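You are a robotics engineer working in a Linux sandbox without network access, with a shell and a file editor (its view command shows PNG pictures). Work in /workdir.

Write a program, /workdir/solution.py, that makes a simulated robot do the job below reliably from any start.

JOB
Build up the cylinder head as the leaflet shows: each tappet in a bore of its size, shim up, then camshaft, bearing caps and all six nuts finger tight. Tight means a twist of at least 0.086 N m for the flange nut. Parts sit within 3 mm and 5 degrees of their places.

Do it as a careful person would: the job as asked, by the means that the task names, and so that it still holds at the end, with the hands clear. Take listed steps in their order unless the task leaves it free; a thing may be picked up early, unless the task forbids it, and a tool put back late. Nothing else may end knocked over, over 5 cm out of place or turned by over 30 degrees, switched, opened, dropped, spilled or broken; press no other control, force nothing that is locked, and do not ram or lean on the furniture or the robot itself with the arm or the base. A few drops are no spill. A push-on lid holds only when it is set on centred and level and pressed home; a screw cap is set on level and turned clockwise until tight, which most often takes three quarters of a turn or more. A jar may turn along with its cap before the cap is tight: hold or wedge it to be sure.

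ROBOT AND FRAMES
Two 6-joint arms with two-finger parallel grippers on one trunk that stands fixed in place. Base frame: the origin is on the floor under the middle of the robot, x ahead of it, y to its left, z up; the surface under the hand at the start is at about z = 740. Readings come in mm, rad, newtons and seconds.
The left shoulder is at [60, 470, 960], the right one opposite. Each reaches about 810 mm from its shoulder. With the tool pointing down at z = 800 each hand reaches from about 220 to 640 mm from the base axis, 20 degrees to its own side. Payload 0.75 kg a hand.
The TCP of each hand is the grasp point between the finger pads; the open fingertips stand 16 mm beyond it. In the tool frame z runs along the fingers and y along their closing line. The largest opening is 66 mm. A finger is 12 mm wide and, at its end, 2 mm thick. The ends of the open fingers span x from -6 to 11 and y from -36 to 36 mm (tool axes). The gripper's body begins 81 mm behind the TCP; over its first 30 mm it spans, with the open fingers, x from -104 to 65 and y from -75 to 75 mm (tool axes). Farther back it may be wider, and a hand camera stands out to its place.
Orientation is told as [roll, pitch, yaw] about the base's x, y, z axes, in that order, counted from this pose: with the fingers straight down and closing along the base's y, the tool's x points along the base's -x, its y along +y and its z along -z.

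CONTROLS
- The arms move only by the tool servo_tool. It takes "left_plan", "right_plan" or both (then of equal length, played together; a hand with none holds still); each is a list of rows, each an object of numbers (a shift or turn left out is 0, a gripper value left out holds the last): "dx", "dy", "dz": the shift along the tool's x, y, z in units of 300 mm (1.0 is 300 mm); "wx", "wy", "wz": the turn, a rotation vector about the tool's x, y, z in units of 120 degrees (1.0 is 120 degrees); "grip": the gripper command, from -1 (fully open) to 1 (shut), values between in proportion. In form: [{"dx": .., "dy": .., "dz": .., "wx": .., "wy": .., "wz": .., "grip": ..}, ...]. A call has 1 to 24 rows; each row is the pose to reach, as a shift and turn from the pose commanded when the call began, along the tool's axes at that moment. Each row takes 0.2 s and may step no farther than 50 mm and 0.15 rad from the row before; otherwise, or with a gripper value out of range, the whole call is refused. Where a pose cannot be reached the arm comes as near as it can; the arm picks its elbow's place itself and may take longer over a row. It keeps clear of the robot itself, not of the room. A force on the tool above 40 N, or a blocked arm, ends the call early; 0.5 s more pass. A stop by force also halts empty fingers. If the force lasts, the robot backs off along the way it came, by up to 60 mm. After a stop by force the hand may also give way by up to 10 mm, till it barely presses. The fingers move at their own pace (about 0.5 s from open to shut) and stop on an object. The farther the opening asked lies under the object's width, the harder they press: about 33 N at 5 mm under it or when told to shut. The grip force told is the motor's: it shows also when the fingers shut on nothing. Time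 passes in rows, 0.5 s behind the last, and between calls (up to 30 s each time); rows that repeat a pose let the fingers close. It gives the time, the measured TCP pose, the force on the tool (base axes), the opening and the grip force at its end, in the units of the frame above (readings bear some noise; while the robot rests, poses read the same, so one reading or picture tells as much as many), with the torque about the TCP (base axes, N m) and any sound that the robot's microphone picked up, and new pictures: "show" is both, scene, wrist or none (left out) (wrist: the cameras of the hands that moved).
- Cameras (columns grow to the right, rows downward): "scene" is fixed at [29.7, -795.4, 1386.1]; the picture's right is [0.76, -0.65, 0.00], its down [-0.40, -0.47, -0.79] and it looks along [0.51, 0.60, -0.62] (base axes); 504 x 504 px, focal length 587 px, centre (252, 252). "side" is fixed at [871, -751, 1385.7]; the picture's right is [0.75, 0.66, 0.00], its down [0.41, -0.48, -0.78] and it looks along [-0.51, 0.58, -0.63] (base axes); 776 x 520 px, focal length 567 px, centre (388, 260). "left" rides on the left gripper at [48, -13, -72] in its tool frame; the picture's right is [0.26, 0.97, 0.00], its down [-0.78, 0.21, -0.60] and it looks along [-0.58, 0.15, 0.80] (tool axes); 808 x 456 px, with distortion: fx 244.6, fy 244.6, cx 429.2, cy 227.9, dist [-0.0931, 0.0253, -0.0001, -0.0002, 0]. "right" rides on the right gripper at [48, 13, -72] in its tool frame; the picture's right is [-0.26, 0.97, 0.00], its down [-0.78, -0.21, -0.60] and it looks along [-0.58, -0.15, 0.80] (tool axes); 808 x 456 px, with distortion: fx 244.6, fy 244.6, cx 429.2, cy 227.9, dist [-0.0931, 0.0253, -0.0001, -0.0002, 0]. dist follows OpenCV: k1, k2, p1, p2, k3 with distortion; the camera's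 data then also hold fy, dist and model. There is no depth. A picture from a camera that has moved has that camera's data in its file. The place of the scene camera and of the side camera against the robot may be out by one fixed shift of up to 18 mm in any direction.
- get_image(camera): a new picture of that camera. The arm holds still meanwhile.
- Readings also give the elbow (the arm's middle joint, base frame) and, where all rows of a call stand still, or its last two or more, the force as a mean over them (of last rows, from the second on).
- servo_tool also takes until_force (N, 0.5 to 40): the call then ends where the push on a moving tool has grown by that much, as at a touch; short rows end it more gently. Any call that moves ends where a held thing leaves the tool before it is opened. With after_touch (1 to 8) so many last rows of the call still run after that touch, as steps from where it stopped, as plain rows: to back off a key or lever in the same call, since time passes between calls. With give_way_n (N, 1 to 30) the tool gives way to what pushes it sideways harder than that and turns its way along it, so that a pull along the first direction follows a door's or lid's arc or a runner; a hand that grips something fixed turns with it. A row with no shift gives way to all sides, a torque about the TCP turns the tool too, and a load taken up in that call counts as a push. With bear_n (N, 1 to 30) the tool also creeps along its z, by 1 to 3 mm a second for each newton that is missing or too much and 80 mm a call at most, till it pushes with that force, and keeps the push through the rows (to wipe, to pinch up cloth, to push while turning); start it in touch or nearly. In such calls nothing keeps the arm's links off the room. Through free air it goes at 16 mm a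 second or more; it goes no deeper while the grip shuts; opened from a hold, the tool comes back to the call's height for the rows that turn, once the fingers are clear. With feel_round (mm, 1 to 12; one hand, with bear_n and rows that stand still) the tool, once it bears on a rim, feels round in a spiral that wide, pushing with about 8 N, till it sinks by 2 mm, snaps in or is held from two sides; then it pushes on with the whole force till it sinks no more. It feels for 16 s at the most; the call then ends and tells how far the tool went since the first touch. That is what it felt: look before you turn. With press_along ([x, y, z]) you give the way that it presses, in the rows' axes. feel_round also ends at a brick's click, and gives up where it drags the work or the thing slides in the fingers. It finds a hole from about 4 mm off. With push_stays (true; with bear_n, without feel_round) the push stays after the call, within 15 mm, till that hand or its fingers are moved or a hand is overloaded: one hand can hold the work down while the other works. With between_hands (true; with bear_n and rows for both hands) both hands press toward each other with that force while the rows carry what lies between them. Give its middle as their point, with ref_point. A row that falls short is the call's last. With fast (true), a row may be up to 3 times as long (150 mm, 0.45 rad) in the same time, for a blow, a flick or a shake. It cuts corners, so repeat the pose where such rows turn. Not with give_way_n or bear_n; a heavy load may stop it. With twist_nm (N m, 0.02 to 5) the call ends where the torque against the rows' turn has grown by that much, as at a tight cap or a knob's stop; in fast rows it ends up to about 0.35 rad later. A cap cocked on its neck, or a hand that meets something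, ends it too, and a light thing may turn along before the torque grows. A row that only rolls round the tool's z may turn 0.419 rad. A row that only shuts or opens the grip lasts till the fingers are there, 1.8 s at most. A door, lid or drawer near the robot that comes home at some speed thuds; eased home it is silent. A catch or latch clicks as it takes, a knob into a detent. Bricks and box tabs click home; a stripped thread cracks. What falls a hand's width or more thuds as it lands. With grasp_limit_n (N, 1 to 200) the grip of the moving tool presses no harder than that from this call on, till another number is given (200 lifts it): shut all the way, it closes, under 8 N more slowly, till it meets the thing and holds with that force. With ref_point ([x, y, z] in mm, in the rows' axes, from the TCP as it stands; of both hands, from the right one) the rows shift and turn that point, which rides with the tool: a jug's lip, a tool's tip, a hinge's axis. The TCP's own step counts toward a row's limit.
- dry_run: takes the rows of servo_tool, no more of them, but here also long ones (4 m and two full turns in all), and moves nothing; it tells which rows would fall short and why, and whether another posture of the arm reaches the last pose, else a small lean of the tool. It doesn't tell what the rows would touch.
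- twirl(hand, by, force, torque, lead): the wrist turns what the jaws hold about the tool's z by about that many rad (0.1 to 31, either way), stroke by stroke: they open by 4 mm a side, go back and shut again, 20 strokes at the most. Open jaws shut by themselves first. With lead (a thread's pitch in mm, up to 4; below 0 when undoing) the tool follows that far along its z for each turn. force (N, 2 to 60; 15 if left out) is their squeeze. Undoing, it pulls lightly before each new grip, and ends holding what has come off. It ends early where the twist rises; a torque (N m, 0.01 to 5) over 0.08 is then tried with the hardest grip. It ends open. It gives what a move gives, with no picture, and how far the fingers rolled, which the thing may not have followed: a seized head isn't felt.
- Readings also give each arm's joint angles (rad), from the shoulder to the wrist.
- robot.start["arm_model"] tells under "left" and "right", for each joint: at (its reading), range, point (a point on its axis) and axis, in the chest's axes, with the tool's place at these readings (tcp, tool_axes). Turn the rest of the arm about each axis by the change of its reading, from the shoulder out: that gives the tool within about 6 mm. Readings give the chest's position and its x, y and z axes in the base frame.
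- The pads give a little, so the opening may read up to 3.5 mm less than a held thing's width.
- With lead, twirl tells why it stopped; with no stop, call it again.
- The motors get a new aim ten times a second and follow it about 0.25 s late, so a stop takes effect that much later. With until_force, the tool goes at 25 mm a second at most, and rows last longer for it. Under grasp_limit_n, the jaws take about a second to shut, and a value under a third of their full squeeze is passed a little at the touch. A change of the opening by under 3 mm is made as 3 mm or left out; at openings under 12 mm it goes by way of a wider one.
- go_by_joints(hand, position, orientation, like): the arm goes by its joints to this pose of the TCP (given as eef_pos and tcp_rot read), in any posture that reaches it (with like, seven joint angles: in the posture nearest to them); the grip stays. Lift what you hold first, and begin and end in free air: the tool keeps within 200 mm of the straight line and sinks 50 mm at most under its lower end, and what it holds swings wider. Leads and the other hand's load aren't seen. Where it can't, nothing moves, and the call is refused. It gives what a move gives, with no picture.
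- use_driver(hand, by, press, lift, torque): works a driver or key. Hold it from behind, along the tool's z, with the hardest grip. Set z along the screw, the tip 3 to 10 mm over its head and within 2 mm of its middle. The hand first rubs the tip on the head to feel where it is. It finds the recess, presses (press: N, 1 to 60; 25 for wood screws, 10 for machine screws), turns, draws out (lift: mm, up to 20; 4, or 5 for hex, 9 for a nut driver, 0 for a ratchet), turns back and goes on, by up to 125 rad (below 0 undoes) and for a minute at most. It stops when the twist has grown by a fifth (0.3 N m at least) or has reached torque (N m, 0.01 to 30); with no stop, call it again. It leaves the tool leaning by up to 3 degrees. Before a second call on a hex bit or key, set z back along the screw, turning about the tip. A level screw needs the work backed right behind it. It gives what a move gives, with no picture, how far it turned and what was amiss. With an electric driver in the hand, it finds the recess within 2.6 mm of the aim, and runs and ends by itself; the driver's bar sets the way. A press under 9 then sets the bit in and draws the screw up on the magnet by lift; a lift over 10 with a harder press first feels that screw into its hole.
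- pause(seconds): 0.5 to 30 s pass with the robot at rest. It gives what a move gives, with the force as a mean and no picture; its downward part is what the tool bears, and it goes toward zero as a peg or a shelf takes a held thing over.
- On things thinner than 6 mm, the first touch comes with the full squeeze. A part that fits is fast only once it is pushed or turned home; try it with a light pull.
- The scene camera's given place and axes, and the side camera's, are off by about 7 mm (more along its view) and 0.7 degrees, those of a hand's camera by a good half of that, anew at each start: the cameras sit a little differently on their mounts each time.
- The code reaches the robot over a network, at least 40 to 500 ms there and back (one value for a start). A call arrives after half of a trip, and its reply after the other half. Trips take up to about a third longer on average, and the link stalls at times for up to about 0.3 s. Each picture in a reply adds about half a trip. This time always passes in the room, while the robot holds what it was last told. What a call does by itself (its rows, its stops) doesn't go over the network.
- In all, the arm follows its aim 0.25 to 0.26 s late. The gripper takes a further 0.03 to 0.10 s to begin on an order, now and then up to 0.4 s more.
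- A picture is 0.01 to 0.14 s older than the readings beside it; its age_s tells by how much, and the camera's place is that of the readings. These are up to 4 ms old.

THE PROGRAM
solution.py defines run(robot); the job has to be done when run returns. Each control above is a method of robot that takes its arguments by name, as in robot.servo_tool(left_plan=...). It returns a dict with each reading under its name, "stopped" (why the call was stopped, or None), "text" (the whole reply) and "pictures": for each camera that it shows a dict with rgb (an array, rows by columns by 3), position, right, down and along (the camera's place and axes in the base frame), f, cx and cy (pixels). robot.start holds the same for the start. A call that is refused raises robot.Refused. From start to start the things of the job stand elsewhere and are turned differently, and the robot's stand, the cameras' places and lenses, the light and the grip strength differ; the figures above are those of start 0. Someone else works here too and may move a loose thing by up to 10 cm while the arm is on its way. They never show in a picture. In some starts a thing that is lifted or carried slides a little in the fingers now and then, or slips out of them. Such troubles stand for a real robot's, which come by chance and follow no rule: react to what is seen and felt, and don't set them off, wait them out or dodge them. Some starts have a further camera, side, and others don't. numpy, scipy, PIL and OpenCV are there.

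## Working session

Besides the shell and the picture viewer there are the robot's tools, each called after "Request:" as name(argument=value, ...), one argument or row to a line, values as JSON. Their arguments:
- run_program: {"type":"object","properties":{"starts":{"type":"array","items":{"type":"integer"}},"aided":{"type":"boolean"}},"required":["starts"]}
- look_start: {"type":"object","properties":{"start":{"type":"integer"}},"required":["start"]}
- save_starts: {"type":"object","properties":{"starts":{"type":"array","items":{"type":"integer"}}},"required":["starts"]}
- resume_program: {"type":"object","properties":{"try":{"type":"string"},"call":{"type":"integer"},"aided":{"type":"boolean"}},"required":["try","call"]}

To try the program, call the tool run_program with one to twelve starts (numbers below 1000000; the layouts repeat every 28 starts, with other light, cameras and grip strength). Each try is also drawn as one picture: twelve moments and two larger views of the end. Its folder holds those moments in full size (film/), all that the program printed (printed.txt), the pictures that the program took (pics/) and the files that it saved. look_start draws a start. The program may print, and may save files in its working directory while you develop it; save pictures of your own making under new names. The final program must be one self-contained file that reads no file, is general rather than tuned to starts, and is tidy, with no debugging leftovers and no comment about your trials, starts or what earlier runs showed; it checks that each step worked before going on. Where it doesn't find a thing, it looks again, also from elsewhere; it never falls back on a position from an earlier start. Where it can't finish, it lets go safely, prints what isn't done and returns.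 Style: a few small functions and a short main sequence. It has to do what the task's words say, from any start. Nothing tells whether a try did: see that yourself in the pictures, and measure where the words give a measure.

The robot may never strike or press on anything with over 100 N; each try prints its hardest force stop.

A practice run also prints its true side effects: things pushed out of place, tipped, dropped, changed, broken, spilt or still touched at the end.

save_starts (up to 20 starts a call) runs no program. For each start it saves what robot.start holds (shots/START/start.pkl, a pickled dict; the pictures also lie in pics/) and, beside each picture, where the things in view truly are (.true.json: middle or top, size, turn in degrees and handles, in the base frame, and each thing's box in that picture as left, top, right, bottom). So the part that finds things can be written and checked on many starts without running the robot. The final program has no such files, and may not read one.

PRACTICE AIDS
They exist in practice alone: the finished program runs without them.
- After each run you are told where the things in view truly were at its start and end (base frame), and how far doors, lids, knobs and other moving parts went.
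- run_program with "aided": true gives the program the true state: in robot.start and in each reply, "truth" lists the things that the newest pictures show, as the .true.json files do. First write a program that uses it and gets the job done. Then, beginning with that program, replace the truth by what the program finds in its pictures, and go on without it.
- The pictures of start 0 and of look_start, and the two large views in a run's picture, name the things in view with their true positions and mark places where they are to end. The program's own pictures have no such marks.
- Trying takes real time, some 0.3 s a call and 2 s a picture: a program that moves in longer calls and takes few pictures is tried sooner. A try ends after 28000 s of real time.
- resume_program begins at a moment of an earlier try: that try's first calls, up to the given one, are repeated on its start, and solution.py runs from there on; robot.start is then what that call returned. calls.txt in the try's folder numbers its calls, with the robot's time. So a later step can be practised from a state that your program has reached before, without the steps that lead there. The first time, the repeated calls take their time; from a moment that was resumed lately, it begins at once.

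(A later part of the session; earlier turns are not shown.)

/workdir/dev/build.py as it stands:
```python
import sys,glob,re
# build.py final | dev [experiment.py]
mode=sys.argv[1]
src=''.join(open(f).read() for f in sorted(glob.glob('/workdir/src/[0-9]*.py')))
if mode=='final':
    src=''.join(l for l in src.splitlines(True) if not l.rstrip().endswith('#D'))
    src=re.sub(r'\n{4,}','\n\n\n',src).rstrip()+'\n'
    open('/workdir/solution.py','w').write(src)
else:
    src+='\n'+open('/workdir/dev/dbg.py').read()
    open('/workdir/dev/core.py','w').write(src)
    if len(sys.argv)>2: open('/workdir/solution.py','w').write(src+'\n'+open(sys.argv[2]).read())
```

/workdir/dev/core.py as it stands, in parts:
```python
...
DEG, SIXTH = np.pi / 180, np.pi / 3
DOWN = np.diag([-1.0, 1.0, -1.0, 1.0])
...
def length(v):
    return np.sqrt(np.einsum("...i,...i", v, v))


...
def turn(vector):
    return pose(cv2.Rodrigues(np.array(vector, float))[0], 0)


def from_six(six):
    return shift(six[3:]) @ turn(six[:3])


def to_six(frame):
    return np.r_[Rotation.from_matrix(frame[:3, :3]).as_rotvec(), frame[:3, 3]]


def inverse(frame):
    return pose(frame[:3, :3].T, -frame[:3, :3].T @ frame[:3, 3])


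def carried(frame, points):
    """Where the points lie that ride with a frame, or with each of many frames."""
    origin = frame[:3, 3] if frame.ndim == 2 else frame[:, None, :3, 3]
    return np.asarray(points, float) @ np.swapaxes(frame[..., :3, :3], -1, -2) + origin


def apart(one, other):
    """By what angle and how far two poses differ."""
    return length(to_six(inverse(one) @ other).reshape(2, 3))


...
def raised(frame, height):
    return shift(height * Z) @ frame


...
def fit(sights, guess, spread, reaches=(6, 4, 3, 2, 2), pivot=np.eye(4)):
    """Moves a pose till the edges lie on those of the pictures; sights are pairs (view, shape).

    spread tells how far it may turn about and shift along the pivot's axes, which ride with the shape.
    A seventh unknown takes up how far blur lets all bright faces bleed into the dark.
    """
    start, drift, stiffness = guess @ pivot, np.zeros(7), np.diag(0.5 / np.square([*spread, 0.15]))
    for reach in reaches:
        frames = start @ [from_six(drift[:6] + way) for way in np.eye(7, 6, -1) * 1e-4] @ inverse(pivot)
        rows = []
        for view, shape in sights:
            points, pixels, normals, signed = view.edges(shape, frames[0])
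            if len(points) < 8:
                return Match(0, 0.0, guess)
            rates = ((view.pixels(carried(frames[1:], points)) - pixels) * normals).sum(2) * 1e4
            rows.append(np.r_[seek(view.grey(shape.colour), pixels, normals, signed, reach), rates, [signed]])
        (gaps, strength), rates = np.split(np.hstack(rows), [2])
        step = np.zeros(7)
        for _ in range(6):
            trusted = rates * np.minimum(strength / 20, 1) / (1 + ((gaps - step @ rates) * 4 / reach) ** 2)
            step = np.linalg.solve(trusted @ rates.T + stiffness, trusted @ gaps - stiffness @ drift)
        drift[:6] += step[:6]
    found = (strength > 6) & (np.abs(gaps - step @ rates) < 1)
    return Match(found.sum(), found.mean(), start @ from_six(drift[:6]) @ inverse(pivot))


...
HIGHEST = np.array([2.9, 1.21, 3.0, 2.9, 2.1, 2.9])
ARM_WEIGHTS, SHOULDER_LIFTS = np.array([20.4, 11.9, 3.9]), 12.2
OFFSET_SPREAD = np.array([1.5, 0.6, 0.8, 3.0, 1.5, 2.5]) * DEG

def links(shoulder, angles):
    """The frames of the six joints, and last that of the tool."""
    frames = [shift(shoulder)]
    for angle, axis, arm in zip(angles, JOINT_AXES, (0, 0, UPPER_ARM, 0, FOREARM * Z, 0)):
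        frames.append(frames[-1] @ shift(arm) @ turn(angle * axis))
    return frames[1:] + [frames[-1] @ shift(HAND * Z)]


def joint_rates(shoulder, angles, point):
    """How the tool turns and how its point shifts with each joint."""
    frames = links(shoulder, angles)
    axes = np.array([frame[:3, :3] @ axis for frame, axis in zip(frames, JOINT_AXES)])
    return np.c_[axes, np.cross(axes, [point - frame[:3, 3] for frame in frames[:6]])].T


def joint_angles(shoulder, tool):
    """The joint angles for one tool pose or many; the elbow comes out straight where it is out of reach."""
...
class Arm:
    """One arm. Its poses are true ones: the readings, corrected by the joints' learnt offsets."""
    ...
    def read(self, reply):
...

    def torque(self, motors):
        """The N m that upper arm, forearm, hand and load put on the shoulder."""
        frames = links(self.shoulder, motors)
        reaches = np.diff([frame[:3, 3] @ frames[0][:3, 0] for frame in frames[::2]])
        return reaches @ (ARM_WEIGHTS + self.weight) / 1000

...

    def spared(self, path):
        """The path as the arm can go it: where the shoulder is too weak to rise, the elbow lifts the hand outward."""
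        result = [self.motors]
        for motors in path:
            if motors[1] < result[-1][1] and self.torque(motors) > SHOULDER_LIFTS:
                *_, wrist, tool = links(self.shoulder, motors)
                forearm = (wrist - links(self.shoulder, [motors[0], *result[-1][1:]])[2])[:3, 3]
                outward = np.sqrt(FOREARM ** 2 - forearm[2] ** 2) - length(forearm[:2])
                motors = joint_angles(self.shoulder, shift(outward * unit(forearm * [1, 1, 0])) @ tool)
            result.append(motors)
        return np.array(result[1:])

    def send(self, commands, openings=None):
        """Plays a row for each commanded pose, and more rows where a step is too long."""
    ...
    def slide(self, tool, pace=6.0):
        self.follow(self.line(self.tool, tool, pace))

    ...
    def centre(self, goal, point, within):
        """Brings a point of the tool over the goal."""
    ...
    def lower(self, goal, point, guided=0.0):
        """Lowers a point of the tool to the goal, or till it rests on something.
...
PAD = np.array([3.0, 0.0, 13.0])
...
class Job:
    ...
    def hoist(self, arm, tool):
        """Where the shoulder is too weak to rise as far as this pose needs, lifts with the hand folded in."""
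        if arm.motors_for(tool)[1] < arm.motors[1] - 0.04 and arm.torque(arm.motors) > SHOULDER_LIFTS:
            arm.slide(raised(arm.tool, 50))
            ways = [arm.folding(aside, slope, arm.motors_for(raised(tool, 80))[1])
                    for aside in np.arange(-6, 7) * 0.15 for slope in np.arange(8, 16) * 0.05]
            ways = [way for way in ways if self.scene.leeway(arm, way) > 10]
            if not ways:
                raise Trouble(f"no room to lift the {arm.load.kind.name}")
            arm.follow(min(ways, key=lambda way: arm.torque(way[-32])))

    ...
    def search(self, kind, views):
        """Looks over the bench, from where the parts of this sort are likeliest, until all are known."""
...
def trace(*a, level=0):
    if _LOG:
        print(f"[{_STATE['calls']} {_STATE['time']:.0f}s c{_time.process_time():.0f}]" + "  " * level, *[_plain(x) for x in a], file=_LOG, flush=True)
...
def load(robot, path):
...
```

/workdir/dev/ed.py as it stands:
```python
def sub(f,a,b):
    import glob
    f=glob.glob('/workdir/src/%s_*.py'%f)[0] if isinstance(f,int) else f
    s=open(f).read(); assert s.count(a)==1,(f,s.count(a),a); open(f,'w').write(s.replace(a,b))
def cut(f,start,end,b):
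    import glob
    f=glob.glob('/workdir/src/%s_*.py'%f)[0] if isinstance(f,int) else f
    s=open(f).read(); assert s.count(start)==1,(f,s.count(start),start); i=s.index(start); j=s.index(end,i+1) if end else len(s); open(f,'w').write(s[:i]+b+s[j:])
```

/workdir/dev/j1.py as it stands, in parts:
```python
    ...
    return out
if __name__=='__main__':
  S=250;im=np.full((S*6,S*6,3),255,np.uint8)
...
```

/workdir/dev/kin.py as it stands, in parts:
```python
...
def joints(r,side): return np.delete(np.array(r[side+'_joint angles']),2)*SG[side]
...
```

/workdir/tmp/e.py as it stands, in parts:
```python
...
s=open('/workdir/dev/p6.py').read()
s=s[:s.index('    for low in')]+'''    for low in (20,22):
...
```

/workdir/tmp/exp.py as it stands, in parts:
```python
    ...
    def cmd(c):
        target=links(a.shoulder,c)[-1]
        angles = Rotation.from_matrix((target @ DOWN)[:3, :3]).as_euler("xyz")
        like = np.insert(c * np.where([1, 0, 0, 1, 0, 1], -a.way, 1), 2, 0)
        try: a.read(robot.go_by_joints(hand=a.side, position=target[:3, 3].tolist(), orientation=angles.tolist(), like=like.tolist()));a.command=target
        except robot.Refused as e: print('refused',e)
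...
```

```bash
cd /workdir && cat > dev/qs.py <<'E'
"""quasi-static arm simulator for fine control"""
from core import *
K=np.array([280,289,300,45,45,45.])
class Sim:
    class Refused(Exception): pass
    def __init__(s,q,seed,noise=.005):
        s.rng=np.random.default_rng(seed);s.sh=np.array([60,-470,960.]);s.q=np.array(q,float);s.cmd=links(s.sh,s.q)[-1];s.drawn=s.cmd;s.n=np.zeros(6);s.c=s.q.copy()
        s.noise=noise;s.floor=None;s.f=np.zeros(3);s.calls=0;s.inside=False;s.maxf=0
        s.dfr=s.rng.uniform(.8,1.2,6);s.dfr[1]=s.rng.uniform(.93,1.07)
        s.start=s.reply();s.start['pictures']=dict(right=dict(right=X,down=Y,along=Z,position=Z))
    def reply(s):
        T=links(s.sh,s.q)[-1]
        if not hasattr(s,'rq') or np.abs(s.rq-s.q).max()>.0007: s.rn=from_six(s.rng.normal(size=6)*np.repeat([.0007,.12],3));s.rq=s.q.copy()
        T=T@s.rn
        return dict(right_tcp_rot=Rotation.from_matrix((T@DOWN)[:3,:3]).as_euler('xyz').round(3),right_eef_pos=T[:3,3].round(1),right_grip_width=20,stopped=None,right_wrist_force=0)
    def servo_tool(s,right_plan):
        s.calls+=1;base=s.cmd
        for r in right_plan:
            s.cmd=base@from_six(np.array([r[k] for k in("wx","wy","wz","dx","dy","dz")])*np.repeat([120*DEG,300],3))
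            if np.any(apart(s.cmd,s.drawn)>[.01,1.2]): s.drawn=s.cmd;s.n=s.rng.normal(size=6)*np.repeat([s.noise,.25],3)
            c=joint_angles(s.sh,s.cmd@from_six(s.n))
            class A: shoulder=s.sh;weight=0
            t=Arm.torque(A,s.q);sag=np.array([0,-3.46*t,-5.5,0,-1,0])/1e3;fr=np.array([2.5,13.3+1.05*t,9,4,4,4])/1e3*s.dfr
            n=1 if s.floor is None or np.abs(c-s.c).max()<1e-6 else 6
            for k in range(n):
                cc=s.c+(c-s.c)*(k+1)/n-sag
                if s.floor is None: s.q=np.clip(s.q,cc-fr,cc+fr);continue
                p=carried(links(s.sh,s.q)[-1],s.point);J=joint_rates(s.sh,s.q,p)[3:]
                if not s.inside and p[2]<s.floor[2]+.3 and length((p-s.floor)[:2])<s.cap: s.inside=True
                if s.inside and p[2]>s.floor[2]+.5: s.inside=False
                f=s.f
                for it in range(150):
                    e=cc+J.T@f/1000/K;q=np.clip(s.q,e-fr,e+fr);d=J@(q-s.q);g=f.copy()
                    if s.inside:
                        g[2]=max(0,f[2]-.3*(p[2]+d[2]-s.floor[2]+s.depth));o=(p+d-s.floor)[:2]-f[:2]/.3;g[:2]=-.3*o*max(0,1-s.cap/(length(o)+1e-9))
                    else:
                        g[2]=max(0,f[2]-.3*(p[2]+d[2]-s.floor[2]));g[:2]=f[:2]-.3*d[:2];g[:2]*=min(1,.4*g[2]/(length(g[:2])+1e-9))
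                    done=length(g-f)<1e-3;f=g
                    if done: break
                s.q,s.f=q,f;s.maxf=max(s.maxf,f[2])
            s.c=c
        return s.reply()
POSES=dict(stretch=[.6,.9,.55,.1,.8,-.3],far=[.6,.85,.75,-.3,.9,.5],far2=[.6,.8,.8,.2,1.4,.5],mid=[.5,.55,1.4,.2,1.1,-.5],near=[.7,.2,2.0,0.1,.8,.4],tilted=[.4,.5,1.7,.3,.35,.2],skew=[.5,.6,1.2,.8,1.1,-.5])
def bench(cls,N=40,names=None):
    for name,q in POSES.items():
        if names and name not in names: continue
        R=[];S=[]
        for seed in range(N):
            for contact in (0,1):
                sim=Sim(q,seed);a=cls(sim,'right');T=links(sim.sh,q)[-1];goal=carried(T,PAD)
                sim.q=joint_angles(sim.sh,raised(T,35));a.read(sim.reply());a.command=sim.cmd=links(sim.sh,sim.q)[-1];sim.c=sim.q
                here=lambda:carried(links(sim.sh,sim.q)[-1],PAD)
                if not contact:
                    a.slide(raised(T,10));goal=goal+np.r_[sim.rng.normal(size=2)*1.2,0];n=sim.calls
                    a.pick(goal);e=here()-goal;R.append((length(e[:2]),e[2],sim.calls-n,apart(T,a.tool)[0]/DEG))
                else:
                    g=7.3;goal=goal+np.r_[sim.rng.normal(size=2)*.7,0];sim.floor=goal+g*Z+sim.rng.normal(size=3)*[.4,.4,.8];sim.point=PAD;sim.cap=.9;sim.depth=15
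                    a.slide(raised(T,g+8),4);n=sim.calls
                    a.place(goal,g);e=here()-goal;S.append((e[2]<3.5,sim.calls-n,sim.maxf,apart(T,a.tool)[0]/DEG))
        R=np.array(R);S=np.array(S,float)
        print('%-8s pick xy %.2f (max %.1f) z %.1f sd %.1f bad %.2f calls %.1f ang %.1f | place ok %.2f calls %.1f force %.1f/%.1f ang %.1f/%.1f'%(name,R[:,0].mean(),R[:,0].max(),R[:,1].mean(),R[:,1].std(),(np.hypot(R[:,0],R[:,1])>3).mean(),R[:,2].mean(),R[:,3].mean(),S[:,0].mean(),S[:,1].mean(),S[:,2].mean(),S[:,2].max(),S[:,3].mean(),S[:,3].max()))
class Old(Arm):
    def pick(s,goal): s.centre(goal,PAD,1.0);s.lower(goal,PAD)
    def place(s,goal,g):
        for w in (1.2,.4): s.centre(goal+(g+3)*Z,PAD,w)
        s.lower(goal,PAD,g)
if __name__=='__main__':
    import pickle
    L=pickle.load(open('/tmp/store/log030.pkl','rb'));n=len(L)//2
    for part in (L[1:n],L[n+1:]):
        sim=Sim(part[0]['q'],1);a=Arm(sim,'right');a.command=sim.cmd;Q=[]
        for d in part: a.send([d['cmd']]*2);Q.append(a.lag)
        print('sim ',np.std(Q[:160],0)*1000,np.abs(np.diff(Q[:160],axis=0)).mean(0)*1000);Q=[d['lag'] for d in part];print('real',np.std(Q[:160],0)*1000,np.abs(np.diff(Q[:160],axis=0)).mean(0)*1000)
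    bench(Old)
E
time dev/py qs.py
```

```text
sim  [ 1.65  1.33 15.03  5.91 14.1   5.55] [0.4  0.93 5.   2.34 4.9  2.12]
real [1.19 1.81 9.74 3.84 7.26 2.93] [0.38 1.03 3.61 1.72 2.81 1.27]
sim  [1.77 0.59 3.64 5.66 5.73 6.6 ] [0.57 0.44 1.19 1.84 2.07 2.38]
real [1.62 0.5  3.05 3.13 3.58 3.16] [0.37 0.27 0.83 1.24 1.34 1.01]
stretch  pick xy 1.25 (max 3.8) z -7.1 sd 5.4 bad 0.75 calls 2.9 ang 1.2 | place ok 0.70 calls 6.8 force 5.8/11.1 ang 0.9/3.3
far      pick xy 1.05 (max 2.8) z -0.1 sd 5.7 bad 0.45 calls 5.9 ang 0.6 | place ok 0.75 calls 10.3 force 1.8/7.2 ang 1.0/2.4
far2     pick xy 0.87 (max 2.2) z 0.1 sd 6.3 bad 0.50 calls 5.7 ang 0.7 | place ok 0.78 calls 9.9 force 2.4/12.3 ang 0.9/3.4
mid      pick xy 1.08 (max 2.8) z -0.7 sd 1.0 bad 0.07 calls 4.7 ang 0.5 | place ok 0.93 calls 10.9 force 6.8/31.7 ang 0.8/4.8
near     pick xy 1.08 (max 2.6) z -0.5 sd 0.8 bad 0.03 calls 5.1 ang 0.5 | place ok 0.80 calls 16.4 force 15.5/42.7 ang 1.8/5.6
tilted   pick xy 1.31 (max 3.7) z -0.4 sd 0.8 bad 0.12 calls 6.0 ang 0.7 | place ok 0.88 calls 12.9 force 4.2/26.9 ang 0.7/3.4
skew     pick xy 0.93 (max 2.8) z -1.0 sd 1.8 bad 0.20 calls 5.3 ang 0.6 | place ok 0.97 calls 10.2 force 4.2/17.1 ang 0.9/3.5
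real	0m43.841s
user	0m43.981s
sys	0m0.052s
```

```bash
cd /workdir && sed -i 's/noise=.005/noise=.0034/; s/\[s.noise,.25\]/[s.noise,.2]/' dev/qs.py && cat > dev/q1.py <<'E'
from qs import *
import sys
P=dict(wo=.05,lam=.03,fr=[2.5,9,3,3,3],soft=.001,gain=1,wz=1,small=2,within=.5,limit=9,feel=.45)
for a in sys.argv[1:]:
    k,v=a.split('=');P[k]=eval(v)
class New(Arm):
    def leads(s,motors):
        t=s.torque(motors);f=P['fr']
        return np.array([[0,-3.46*t,-5.5,0,-1,0],[f[0],13.3+1.05*t,*f[1:]]])/1000
    def nudge(s,miss,point,push=0):
        rates=joint_rates(s.shoulder,s.motors+s.offsets,carried(s.tool,point))
        w=np.r_[[P['wo']*1000]*3,1,1,P['wz']]
        rates=w[:,None]*rates;miss=w*np.r_[to_six(s.want@inverse(s.tool))[:3],miss]
        for _ in range(2):
            step=np.linalg.solve(rates.T@rates+(P['lam']*1000)**2*np.eye(6),rates.T@miss)
            rates[:,1]*=step[1]>0
        sag,fr=s.leads(s.motors)
        c=s.motors+step+sag+np.clip(step/P['soft'],-1,1)*fr;c[1]+=push/600
        s.send([links(s.shoulder,c)[-1]]*2)
    def centre(s,goal,point,within):
        for _ in range(5):
            miss=goal-carried(s.tool,point)
            if length(miss[:2])<within and miss[2]<1.5: break
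            s.nudge(np.clip(miss,[-9,-9,-2],9),point)
    def lower(s,goal,point,guided=0):
        push,feels,aside=0,0,0;lowest=height=carried(s.tool,point)[2]-goal[2]
        while height>.5:
            step,steering=min(height,P['small'] if height>guided-4 and guided else 5),height>guided-min(3.5,.45*guided)
            if guided and steering and push>=3 and feels<20:
                feels+=1;push=3;aside=P['feel']*np.sqrt(feels)*turn(2.4*feels*Z)[:3,0]
            elif push>P['limit']: break
            miss=np.clip(goal+aside-carried(s.tool,point),-2,2)*steering*P['gain']
            s.nudge(np.r_[miss[:2],-step],point,push)
            height=carried(s.tool,point)[2]-goal[2]
            push=0 if height<lowest-.4 else push+1.5
            lowest=min(lowest,height)
    def pick(s,goal): s.want=s.tool;s.centre(goal,PAD,1.0);s.lower(goal,PAD);s.centre(goal,PAD,1.5)
    def place(s,goal,g):
        s.want=s.tool
        for w in (1.2,P['within']): s.centre(goal+(g+3)*Z,PAD,w)
        s.lower(goal,PAD,g)
bench(Old if 'old' in P else New)
E
(dev/py q1.py old=1 > /tmp/o1 & dev/py q1.py > /tmp/o2; wait); cat /tmp/o1 /tmp/o2
```

```text
stretch  pick xy 0.92 (max 2.6) z -2.4 sd 5.8 bad 0.55 calls 3.2 ang 0.9 | place ok 0.80 calls 7.0 force 5.0/10.2 ang 0.9/2.7
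far      pick xy 0.88 (max 2.2) z -1.1 sd 4.5 bad 0.42 calls 6.0 ang 0.5 | place ok 0.82 calls 9.1 force 1.0/5.9 ang 0.6/2.1
far2     pick xy 0.80 (max 2.1) z -0.2 sd 5.0 bad 0.35 calls 5.7 ang 0.5 | place ok 0.90 calls 10.6 force 1.7/12.5 ang 0.7/3.1
mid      pick xy 0.82 (max 2.2) z -0.5 sd 0.9 bad 0.03 calls 5.1 ang 0.4 | place ok 0.95 calls 12.9 force 8.0/27.7 ang 1.1/4.5
near     pick xy 0.73 (max 2.4) z -0.2 sd 0.7 bad 0.03 calls 5.0 ang 0.5 | place ok 0.80 calls 15.4 force 11.9/42.9 ang 1.6/5.7
tilted   pick xy 1.00 (max 2.8) z -0.6 sd 0.9 bad 0.05 calls 6.3 ang 0.4 | place ok 0.95 calls 14.2 force 4.1/20.9 ang 0.6/3.4
skew     pick xy 0.53 (max 1.5) z -1.0 sd 1.3 bad 0.07 calls 5.9 ang 0.4 | place ok 0.97 calls 11.3 force 3.9/18.9 ang 0.8/3.2
stretch  pick xy 0.62 (max 1.4) z 0.6 sd 3.2 bad 0.30 calls 3.8 ang 0.8 | place ok 0.95 calls 9.8 force 3.1/11.1 ang 1.3/2.3
far      pick xy 0.58 (max 1.5) z 0.0 sd 1.5 bad 0.07 calls 4.0 ang 0.6 | place ok 0.88 calls 12.7 force 2.5/11.9 ang 0.8/1.3
far2     pick xy 0.59 (max 1.5) z 0.1 sd 1.6 bad 0.12 calls 3.9 ang 0.6 | place ok 0.95 calls 10.8 force 3.6/21.8 ang 0.7/1.3
mid      pick xy 0.53 (max 1.5) z -0.1 sd 0.6 bad 0.00 calls 3.8 ang 0.5 | place ok 0.80 calls 14.4 force 6.3/27.5 ang 0.5/1.0
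near     pick xy 0.63 (max 1.2) z -0.1 sd 0.5 bad 0.00 calls 3.7 ang 0.6 | place ok 0.93 calls 10.7 force 3.7/34.7 ang 0.5/0.9
tilted   pick xy 0.70 (max 1.4) z -0.2 sd 0.5 bad 0.00 calls 3.5 ang 0.6 | place ok 0.90 calls 11.2 force 2.0/17.2 ang 0.7/1.6
skew     pick xy 0.45 (max 1.0) z -0.2 sd 0.7 bad 0.00 calls 3.1 ang 0.6 | place ok 0.93 calls 10.4 force 1.2/10.1 ang 0.8/1.6
```

```bash
cd /workdir && cat > dev/ins.py <<'E'
import re,glob,sys,numpy as np
for f in sorted(glob.glob('/tmp/store/%s*/trace.txt'%sys.argv[1])):
    L=open(f).read().split('\n');out=[];cur=None
    for l in L:
        if ' PLAN ' in l: kind=l.split('PLAN ')[1][0]
        if 'STOP seat' in l: cur=[];hand=float(l.split()[-1])
        elif 'STOP' in l: cur=None
        if cur is None: continue
        m=re.search(r'lower \[(.*?)\] push (\S+) ?(\d*)',l)
        if m: cur.append([*map(float,m[1].split()),float(m[2]),int(m[3] or 0)])
        m=re.search(r'lowered \[(.*?)\]',l)
        if m and cur:
            g=dict(l=7.3,s=7.3,c=12.5,b=30.4,f=5.4)[kind];C=np.array(cur);k=np.abs(C[:,2]-g).argmin();e=np.array(m[1].split(),float)
            out.append('%s%d n%d f%d rim%.1f end(%.1f,%.1f)%s'%(kind,hand,len(C),C[:,4].max(),np.hypot(*C[k,:2]),np.hypot(e[3],e[4]),e[5],'!' if e[5]>dict(l=3.5,s=3.5,c=10,b=26,f=2.5)[kind] else ''));cur=[]
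    print(f.split('/')[3],' | '.join(out))
E
python3 dev/ins.py 028
```

```text
028_start29 l45 n7 f0 rim0.4 end(0.2,0.0) | l20 n3 f0 rim0.5 end(2.6,15.4)! | l20 n6 f0 rim1.4 end(0.4,-3.1) | l10 n3 f0 rim1.3 end(0.3,0.8) | s5 n5 f0 rim0.3 end(0.4,-0.1) | s5 n7 f0 rim0.1 end(0.0,-0.0) | s10 n5 f0 rim1.4 end(2.4,15.3)! | s10 n5 f0 rim2.8 end(4.4,15.1)! | s10 n5 f0 rim4.0 end(5.4,13.6)! | s10 n4 f0 rim3.2 end(4.3,13.7)!
028_start32 l25 n7 f0 rim1.2 end(0.3,-2.0) | l10 n4 f0 rim1.4 end(0.3,-0.1) | l5 n7 f0 rim0.0 end(0.4,-0.3) | s15 n2 f0 rim0.7 end(0.1,-0.2) | s20 n1 f0 rim0.9 end(0.9,0.6) | s5 n6 f0 rim0.1 end(0.6,1.9) | c14 n11 f0 rim2.0 end(1.6,2.7) | b0 n10 f0 rim0.5 end(0.5,-0.3) | b15 n10 f0 rim0.3 end(0.5,0.5) | b50 n9 f0 rim0.8 end(1.6,0.1) | f5 n14 f5 rim0.7 end(0.3,1.2) | f20 n10 f0 rim0.7 end(0.4,1.2) | f35 n16 f3 rim1.4 end(0.4,0.8) | f10 n6 f0 rim1.5 end(0.5,2.3)
028_start39 l6 n18 f13 rim0.7 end(5.3,22.0)! | l6 n9 f0 rim1.5 end(0.9,2.3) | l25 n3 f0 rim1.2 end(4.2,15.9)! | l25 n15 f0 rim0.6 end(1.2,0.6) | l19 n15 f0 rim1.1 end(1.3,0.3) | l40 n8 f3 rim0.9 end(1.1,-0.6) | s20 n5 f0 rim0.6 end(0.1,-0.2)
028_start40 l58 n6 f0 rim0.8 end(0.7,0.3) | l35 n5 f0 rim1.8 end(0.4,0.2) | l20 n5 f0 rim0.1 end(0.3,-1.9) | s40 n8 f2 rim0.7 end(0.7,0.2) | s40 n3 f0 rim1.2 end(1.8,11.2)! | s40 n8 f0 rim0.5 end(0.4,-0.4) | s29 n5 f0 rim0.4 end(0.7,-1.6) | c33 n15 f0 rim0.9 end(1.7,3.2) | b30 n4 f0 rim0.9 end(2.3,40.5)! | b30 n12 f0 rim0.6 end(1.1,-0.6) | b50 n18 f5 rim0.5 end(0.7,-0.8) | b25 n16 f0 rim1.0 end(1.1,0.6) | f30 n8 f4 rim0.6 end(1.1,0.0) | f45 n18 f16 rim1.4 end(0.6,12.1)! | f45 n8 f0 rim0.6 end(1.2,-0.0) | f45 n9 f0 rim0.1 end(2.0,0.1) | f45 n5 f0 rim0.6 end(1.7,0.7) | f45 n10 f8 rim0.7 end(1.8,11.9)! | f45 n4 f1 rim0.6 end(1.7,10.0)! | f45 n29 f20 rim1.1 end(1.9,4.8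)! | f45 n24 f20 rim2.1 end(2.1,4.7)!
028_start47 l40 n5 f0 rim0.6 end(0.2,-0.2) | l20 n4 f0 rim1.7 end(2.7,16.2)! | l20 n4 f0 rim1.1 end(0.5,-0.3) | l10 n5 f0 rim0.1 end(0.4,1.1) | s5 n6 f0 rim1.4 end(0.3,0.0) | s15 n5 f0 rim1.0 end(0.4,-0.4) | s10 n7 f0 rim0.7 end(0.3,2.6) | c10 n24 f0 rim0.9 end(1.7,1.5) | b0 n10 f0 rim1.1 end(0.6,0.1) | b15 n11 f0 rim0.7 end(0.9,0.3) | b20 n8 f0 rim1.6 end(1.3,-0.5) | f0 n9 f0 rim0.7 end(0.7,1.8) | f10 n15 f2 rim0.4 end(0.3,0.9) | f25 n13 f2 rim0.9 end(1.0,1.2) | f5 n12 f0 rim1.0 end(0.4,1.0) | f0 n9 f0 rim0.3 end(0.9,2.2) | f20 n7 f0 rim0.9 end(0.5,0.7)
028_start49 l50 n11 f5 rim1.3 end(0.5,-0.8) | l30 n11 f5 rim1.1 end(0.7,-2.3) | l20 n7 f0 rim1.1 end(0.3,-0.2) | s29 n5 f0 rim0.4 end(1.1,-0.4) | s45 n5 f0 rim1.2 end(0.6,-0.6) | s19 n7 f0 rim1.1 end(0.4,-2.3) | c33 n5 f0 rim2.0 end(0.9,-0.4) | b35 n20 f16 rim0.6 end(0.8,35.5)! | b35 n18 f2 rim1.1 end(1.4,-1.1) | b40 n11 f0 rim0.4 end(0.5,0.4) | b20 n9 f0 rim1.0 end(0.6,0.1) | f40 n7 f0 rim0.3 end(0.5,0.8)
```

```bash
cd /workdir && sed -i 's/sim.cap=.9/sim.cap=1.3/; s/N=40/N=60/' dev/qs.py && python3 - <<'E'
s=open('/workdir/dev/q1.py').read()
s=s.replace("if guided and steering and push>=3 and feels<20:","if P['feel'] and guided and steering and push>=3 and feels<20:").replace("feel=.45","feel=0")
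open('/workdir/dev/q1.py','w').write(s)
s=open('/workdir/dev/qs.py').read()
s=s.replace("    for name,q in POSES.items():","    A=[]\n    for name,q in POSES.items():").replace("        print('%-8s pick","        A.append([R[:,0].mean(),np.sqrt((R[:,1]**2).mean()),(np.hypot(R[:,0],R[:,1])>3).mean(),R[:,2].mean(),R[:,3].mean(),*S.mean(0)])\n        if verbose: print('%-8s pick").replace("names=None):","names=None,verbose=0):").replace("class Old(Arm)","    print(sys.argv[1:],'pick xy,z,bad,calls,ang | ok,calls,force,ang',np.mean(A,0).round(3).tolist())\nclass Old(Arm)").replace("from core import *","from core import *\nimport sys")
open('/workdir/dev/qs.py','w').write(s)
E
time (printf '%s\n' "old=1" "wo=.05" "wo=.025" "wo=.1" "lam=.015" "lam=.06" "soft=.0003" "soft=.003" "fr=[2.5,9,5,5,5]" "fr=[2.5,9,2,2,2]" "fr=[2,7,3,3,3]" "fr=[3,10,5,6,5]" "gain=.7" "wz=.5" "small=3.5" "within=.8" | xargs -P2 -I{} dev/py q1.py {})
```

```text
['wo=.05'] pick xy,z,bad,calls,ang | ok,calls,force,ang [0.569, 1.216, 0.069, 3.6, 0.643, 0.971, 8.174, 0.788, 0.763]
['old=1'] pick xy,z,bad,calls,ang | ok,calls,force,ang [0.801, 2.9, 0.214, 5.238, 0.524, 0.945, 9.505, 2.42, 0.656]
['wo=.025'] pick xy,z,bad,calls,ang | ok,calls,force,ang [0.567, 1.221, 0.045, 3.664, 0.767, 0.974, 8.048, 0.75, 1.004]
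['wo=.1'] pick xy,z,bad,calls,ang | ok,calls,force,ang [0.596, 1.031, 0.038, 3.795, 0.523, 0.95, 8.786, 0.862, 0.565]
['lam=.015'] pick xy,z,bad,calls,ang | ok,calls,force,ang [0.557, 1.087, 0.048, 3.752, 0.543, 0.96, 8.757, 0.841, 0.588]
['lam=.06'] pick xy,z,bad,calls,ang | ok,calls,force,ang [0.599, 1.122, 0.031, 3.698, 0.764, 0.971, 8.129, 0.784, 0.985]
['soft=.0003'] pick xy,z,bad,calls,ang | ok,calls,force,ang [0.564, 1.131, 0.057, 3.498, 0.643, 0.971, 7.836, 0.682, 0.774]
['soft=.003'] pick xy,z,bad,calls,ang | ok,calls,force,ang [0.655, 1.136, 0.057, 4.414, 0.619, 0.924, 12.388, 1.242, 0.656]
['fr=[2.5,9,5,5,5]'] pick xy,z,bad,calls,ang | ok,calls,force,ang [0.595, 1.088, 0.06, 3.707, 0.58, 0.929, 8.629, 1.372, 0.61]
['fr=[2.5,9,2,2,2]'] pick xy,z,bad,calls,ang | ok,calls,force,ang [0.617, 1.224, 0.062, 3.55, 0.697, 0.95, 8.221, 1.111, 0.852]
['fr=[2,7,3,3,3]'] pick xy,z,bad,calls,ang | ok,calls,force,ang [0.596, 1.114, 0.055, 4.688, 0.599, 0.936, 10.255, 1.239, 0.647]
['fr=[3,10,5,6,5]'] pick xy,z,bad,calls,ang | ok,calls,force,ang [0.617, 1.215, 0.067, 3.59, 0.579, 0.917, 8.679, 1.715, 0.59]
['gain=.7'] pick xy,z,bad,calls,ang | ok,calls,force,ang [0.619, 1.14, 0.057, 3.595, 0.648, 0.945, 8.305, 1.124, 0.738]
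['wz=.5'] pick xy,z,bad,calls,ang | ok,calls,force,ang [0.573, 1.151, 0.062, 3.66, 0.634, 0.964, 8.421, 0.765, 0.735]
['small=3.5'] pick xy,z,bad,calls,ang | ok,calls,force,ang [0.569, 1.216, 0.069, 3.6, 0.643, 0.952, 6.317, 1.053, 0.786]
['within=.8'] pick xy,z,bad,calls,ang | ok,calls,force,ang [0.569, 1.216, 0.069, 3.6, 0.643, 0.962, 7.726, 0.925, 0.76]
real	5m59.136s
user	11m35.935s
sys	0m0.824s
```

```bash
cd /workdir && cat > tmp/a.py <<'E'
import re,glob
from core import *
np.set_printoptions(precision=2,suppress=True,linewidth=200)
R=[]
for f in sorted(glob.glob('/tmp/store/02[5-8]*/trace.txt')):
    L=open(f).read().split('\n');prev={};kind='';heavy=0
    for i,l in enumerate(L):
        if ' PLAN ' in l: kind=l.split('PLAN ')[1][0]
        if '] in hand' in l and kind=='c' and heavy==1: heavy=2
        if '] shut' in l and kind=='c': heavy=1
        if 'lowered' in l or 'LOST' in l or 'SAVED' in l: heavy=0
        m=re.search(r'send (\w+) (\d+) at \[(.*?)\] e \[(.*?)\] q \[(.*?)\] w (\S+)',l)
        if not m: continue
        cur=dict(side=m[1],n=int(m[2]),p=np.array(m[3].split(),float),e=np.array(m[4].split(),float),q=np.array(m[5].split(),float))
        p=prev.get(m[1]);prev[m[1]]=cur
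        if 'stopped' in l or not p: continue
        pm=re.search(r'push (\S+)',L[i+1])
        if pm and float(pm[1])>1.5: continue
        if heavy==1 or (kind=='c' and not heavy) or (heavy and not 30<float(m[6])<42): continue
        R.append((heavy,cur['q']/1000,cur['e'],cur['q']-p['q']))
print(len(R),sum(r[0]>0 for r in R))
sh=np.zeros(3)
def lev(q):
    F=links(sh,q);return np.array([-joint_rates(sh,q,f[:3,3])[5]/1000 for f in (F[2],F[4],F[6])])
for j in range(6):
  for h in (0,2):
    S=[r for r in R if r[0]==h and abs(r[3][j])>8 and r[1][2]>.9 and abs(r[2][j])<90]
    Lv=np.array([lev(r[1])[:,j] for r in S]);w=np.array([np.sign(r[3][j]) for r in S]);e=np.array([r[2][j] for r in S])
    l=Lv[:,2:] if j>2 else np.c_[Lv[:,1],Lv[:,2]-Lv[:,1]] if j==2 else np.c_[Lv[:,0],np.diff(Lv)]
    A=np.c_[w*0+1,w,l,w*np.abs(Lv[:,2])] if j in(1,2,3,4) else np.c_[w*0+1,w]
    W=np.ones(len(e))
    for _ in range(10):
        c=np.linalg.lstsq(A*W[:,None],e*W,rcond=None)[0];r=e-A@c;W=1/np.sqrt(1+(r/6)**2)
    print(j,h,len(S),'const,fric,lever..,fric*lever',c,'mad sd %.1f'%(1.48*np.median(np.abs(r))))
E
dev/py ../tmp/a.py
```

```text
3740 122
0 0 604 const,fric,lever..,fric*lever [-0.38  3.17] mad sd 2.1
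0 2 2 const,fric,lever..,fric*lever [3.5 3.5] mad sd 0.0
1 0 1109 const,fric,lever..,fric*lever [ -0.42  10.2  -63.6  -43.29 -11.43  21.09] mad sd 3.5
1 2 20 const,fric,lever..,fric*lever [-31.14  34.67 -50.09  31.03  -9.9  -42.3 ] mad sd 1.6
2 0 1285 const,fric,lever..,fric*lever [ -2.06   3.37 -13.58  -4.94  14.83] mad sd 4.9
2 2 34 const,fric,lever..,fric*lever [  7.9    6.34 -75.51 -26.89   3.49] mad sd 3.8
3 0 929 const,fric,lever..,fric*lever [  0.19   1.82 -52.24  17.03] mad sd 4.0
3 2 21 const,fric,lever..,fric*lever [  -0.75    1.17 -203.59   75.81] mad sd 2.4
4 0 1310 const,fric,lever..,fric*lever [ -0.24   3.08 -23.67  13.58] mad sd 4.6
4 2 31 const,fric,lever..,fric*lever [  0.83   5.29 -86.64 -25.23] mad sd 2.6
5 0 1139 const,fric,lever..,fric*lever [0.37 4.34] mad sd 4.9
5 2 24 const,fric,lever..,fric*lever [-0.44  2.72] mad sd 4.0
```

```bash
cd /workdir && cp -r src tmp/src_031 && cat > tmp/e.py <<'E'
from ed import *
sub(4,'''ARM_WEIGHTS, SHOULDER_LIFTS = np.array([20.4, 11.9, 3.9]), 12.2
''','''ARM_WEIGHTS, SHOULDER_LIFTS = np.array([8.5, 8.0, 3.9]), 12.2
GIVE, FRICTION = np.array([[0, 3.46, 1.75, 13, 6, 0], [2.7, 13.3, 6.7, 2.5, 3.2, 4]]) / 1000
''')
cut(4,'    def torque(self','    def spared','''    def torques(self, motors):
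        """The N m that the weights at elbow, wrist and hand put on the joints."""
        frames, torques = links(self.shoulder, motors), np.zeros(6)
        for index, weight in zip((2, 4, 6), ARM_WEIGHTS + [0, 0, self.weight]):
            torques[:index] -= weight * joint_rates(self.shoulder, motors, frames[index][:3, 3])[5, :index] / 1000
        return torques

    def leads(self, motors):
        """By how much the joints' commands have to lead them: to bear arm and load, and to overcome friction."""
        sag = -GIVE * self.torques(motors)
        return sag, FRICTION + 0.303 * np.abs(sag)

''')
sub(4,'self.torque(motors) > SH','self.torques(motors)[1] > SH')
sub(7,'arm.torque(arm.motors) > SH','arm.torques(arm.motors)[1] > SH')
sub(7,'arm.torque(way[-32])','arm.torques(way[-32])[1]')
s=open('/workdir/dev/qs.py').read()
s=s.replace("K=np.array([280,289,300,45,45,45.])","K=np.array([400,289,570,77,165,100.])")
a=s.index("            class A:");b=s.index("            n=1 if")
s=s[:a]+"            class A: shoulder=s.sh;weight=0\n            sag=-GIVE*Arm.torques(A,s.q);fr=(FRICTION+.303*abs(sag))*s.dfr\n"+s[b:]
s=s.replace("uniform(.8,1.2,6);s.dfr[1]=s.rng.uniform(.93,1.07)","uniform(.75,1.35,6);s.dfr[1]=s.rng.uniform(.9,1.1)")
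open('/workdir/dev/qs.py','w').write(s)
E
dev/py ../tmp/e.py; python3 dev/build.py dev; cat > dev/q1.py <<'E'
from qs import *
import sys
P=dict(wo=.04,lam=.035,soft=.0005,keep=0,keeps=1,still=1,small=2,big=5,within=.6,limit=.014)
for a in ' '.join(sys.argv[1:]).split():
    k,v=a.split('=');P[k]=eval(v)
class New(Arm):
    moved=np.ones(6)
    def excess(s):
        sag,fr=s.leads(s.motors);return s.lag-np.clip(s.lag,sag-fr,sag+fr)
    def nudge(s,miss,point):
        rates=joint_rates(s.shoulder,s.motors+s.offsets,carried(s.tool,point))
        w=np.r_[[P['wo']*1000]*3,1,1,1]
        rates=w[:,None]*rates;miss=w*np.r_[to_six(s.want@inverse(s.tool))[:3],miss]
        for _ in range(2):
            step=np.linalg.solve(rates.T@rates+(P['lam']*1000)**2*np.eye(6),rates.T@miss)
            rates[:,1]*=step[1]>0
        sag,fr=s.leads(s.motors);ex=s.excess()
        keep=np.where(np.abs(s.moved)<.0007,P['still'],P['keep'])*1.;keep[1]=max(keep[1],P['keeps'])
        c=s.motors+step+sag+np.clip(step/P['soft'],-1,1)*(fr+keep*np.maximum(ex*np.sign(step),0));q=s.motors
        s.send([links(s.shoulder,c)[-1]]*2);s.moved=s.motors-q
    def centre(s,goal,point,within):
        for _ in range(5):
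            miss=goal-carried(s.tool,point)
            if length(miss[:2])<within and miss[2]<1.5: break
            s.nudge(np.clip(miss,[-9,-9,-2],9),point)
    def lower(s,goal,point,guided=0):
        for _ in range(40):
            miss=goal-carried(s.tool,point);height=-miss[2]
            if height<.5 or s.excess()[1]>P['limit']: break
            step,steering=min(height,P['small'] if height>guided-4 and guided else P['big']),height>guided-min(3.5,.45*guided)
            s.nudge(np.r_[np.clip(miss[:2],-2,2)*steering,-step],point)
    def pick(s,goal): s.want=s.tool;s.centre(goal,PAD,1.0);s.lower(goal,PAD);s.centre(goal,PAD,1.5)
    def place(s,goal,g):
        s.want=s.tool
        for w in (1.2,P['within']): s.centre(goal+(g+3)*Z,PAD,w)
        s.lower(goal,PAD,g)
bench(Old if 'old' in P else New,N=40,verbose=P.get('v'))
E
time (printf '%s\n' "keep=0" "keep=.5" "keep=1" "still=0" "keep=.5 still=.5" "keeps=0" "keep=.7 keeps=.7 still=.7 limit=.007" "limit=.02 v=1" | xargs -P2 -I{} dev/py q1.py {})
```

```text
['keep=.5'] pick xy,z,bad,calls,ang | ok,calls,force,ang [0.636, 1.293, 0.05, 3.5, 0.676, 0.975, 7.304, 2.08, 0.82]
['keep=0'] pick xy,z,bad,calls,ang | ok,calls,force,ang [0.618, 1.179, 0.043, 3.454, 0.685, 0.961, 7.893, 2.125, 0.843]
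['still=0'] pick xy,z,bad,calls,ang | ok,calls,force,ang [0.617, 1.186, 0.05, 3.8, 0.692, 0.954, 8.389, 1.873, 0.861]
['keep=1'] pick xy,z,bad,calls,ang | ok,calls,force,ang [0.673, 1.555, 0.071, 3.504, 0.675, 0.968, 7.379, 2.601, 0.825]
['keeps=0'] pick xy,z,bad,calls,ang | ok,calls,force,ang [0.631, 1.141, 0.036, 3.793, 0.655, 0.975, 8.489, 1.922, 0.792]
['keep=.5 still=.5'] pick xy,z,bad,calls,ang | ok,calls,force,ang [0.6, 1.202, 0.043, 3.446, 0.679, 0.979, 7.696, 1.903, 0.833]
['keep=.7 keeps=.7 still=.7 limit=.007'] pick xy,z,bad,calls,ang | ok,calls,force,ang [0.626, 1.494, 0.071, 3.393, 0.667, 0.939, 8.379, 2.172, 0.795]
stretch  pick xy 0.61 (max 1.3) z 0.7 sd 2.3 bad 0.10 calls 3.3 ang 0.9 | place ok 1.00 calls 6.7 force 3.0/17.8 ang 1.4/2.1
far      pick xy 0.52 (max 1.6) z 0.2 sd 1.4 bad 0.07 calls 3.8 ang 0.7 | place ok 1.00 calls 7.7 force 1.4/20.2 ang 0.9/1.5
far2     pick xy 0.56 (max 1.4) z 0.4 sd 1.6 bad 0.10 calls 4.0 ang 0.7 | place ok 0.97 calls 7.2 force 2.4/23.8 ang 0.9/1.6
mid      pick xy 0.66 (max 1.4) z -0.2 sd 0.8 bad 0.00 calls 3.3 ang 0.6 | place ok 0.93 calls 7.8 force 2.7/35.2 ang 0.6/1.4
near     pick xy 0.66 (max 1.4) z -0.3 sd 0.5 bad 0.00 calls 3.2 ang 0.6 | place ok 0.95 calls 8.0 force 2.3/47.7 ang 0.6/1.1
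tilted   pick xy 0.70 (max 1.7) z -0.4 sd 0.5 bad 0.00 calls 3.3 ang 0.7 | place ok 0.90 calls 10.9 force 3.1/30.6 ang 0.8/1.8
skew     pick xy 0.61 (max 1.4) z 0.0 sd 0.8 bad 0.03 calls 3.3 ang 0.7 | place ok 0.97 calls 8.1 force 1.3/20.5 ang 0.8/1.3
['limit=.02 v=1'] pick xy,z,bad,calls,ang | ok,calls,force,ang [0.618, 1.179, 0.043, 3.454, 0.685, 0.961, 8.064, 2.322, 0.846]
real	2m51.506s
user	5m39.118s
sys	0m0.411s
```

```bash
cd /workdir && printf '%s\n' "keep=.5 still=.5 limit=.013 v=1" "keep=.5 still=.5 limit=.013 small=2.5 big=4 v=1" | xargs -P2 -I{} dev/py q1.py {}
```

```text
stretch  pick xy 0.70 (max 1.4) z 1.9 sd 2.6 bad 0.28 calls 3.7 ang 0.9 | place ok 0.97 calls 6.9 force 3.7/18.7 ang 1.3/2.5
far      pick xy 0.55 (max 1.5) z 0.1 sd 1.5 bad 0.10 calls 3.8 ang 0.7 | place ok 0.97 calls 7.0 force 1.4/23.0 ang 1.0/1.6
far2     pick xy 0.57 (max 1.4) z 0.0 sd 1.1 bad 0.03 calls 4.6 ang 0.6 | place ok 0.85 calls 7.2 force 5.1/27.9 ang 0.9/1.4
mid      pick xy 0.64 (max 1.5) z -0.4 sd 0.7 bad 0.00 calls 3.7 ang 0.6 | place ok 0.93 calls 6.7 force 2.2/34.4 ang 0.6/1.4
near     pick xy 0.68 (max 1.4) z -0.1 sd 0.4 bad 0.00 calls 3.5 ang 0.5 | place ok 0.97 calls 6.4 force 1.3/40.8 ang 0.6/1.2
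tilted   pick xy 0.74 (max 1.4) z -0.2 sd 0.5 bad 0.00 calls 3.8 ang 0.7 | place ok 0.97 calls 7.5 force 0.8/25.4 ang 0.7/1.2
skew     pick xy 0.56 (max 1.6) z -0.1 sd 0.9 bad 0.03 calls 4.3 ang 0.6 | place ok 0.97 calls 6.9 force 0.7/17.5 ang 0.8/1.4
['keep=.5 still=.5 limit=.013 small=2.5 big=4 v=1'] pick xy,z,bad,calls,ang | ok,calls,force,ang [0.634, 1.225, 0.061, 3.904, 0.663, 0.95, 6.95, 2.176, 0.841]
stretch  pick xy 0.64 (max 1.3) z 1.4 sd 2.8 bad 0.20 calls 3.5 ang 0.9 | place ok 1.00 calls 6.6 force 3.8/16.1 ang 1.3/2.7
far      pick xy 0.58 (max 1.3) z 0.1 sd 1.3 bad 0.05 calls 3.5 ang 0.7 | place ok 1.00 calls 8.7 force 1.7/22.6 ang 0.9/1.6
far2     pick xy 0.54 (max 1.3) z 0.1 sd 1.1 bad 0.05 calls 3.6 ang 0.7 | place ok 1.00 calls 8.0 force 2.1/23.0 ang 0.9/1.4
mid      pick xy 0.61 (max 1.5) z -0.1 sd 0.8 bad 0.00 calls 3.4 ang 0.6 | place ok 0.95 calls 7.3 force 1.7/32.8 ang 0.6/1.3
near     pick xy 0.64 (max 1.2) z -0.2 sd 0.5 bad 0.00 calls 3.2 ang 0.6 | place ok 0.95 calls 7.2 force 1.9/38.3 ang 0.6/1.1
tilted   pick xy 0.62 (max 1.3) z -0.2 sd 0.5 bad 0.00 calls 3.5 ang 0.7 | place ok 0.95 calls 9.3 force 1.5/30.0 ang 0.8/1.3
skew     pick xy 0.56 (max 1.6) z -0.0 sd 0.9 bad 0.00 calls 3.4 ang 0.6 | place ok 1.00 calls 6.7 force 0.6/11.4 ang 0.8/1.3
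['keep=.5 still=.5 limit=.013 v=1'] pick xy,z,bad,calls,ang | ok,calls,force,ang [0.6, 1.202, 0.043, 3.446, 0.679, 0.979, 7.693, 1.903, 0.832]
```

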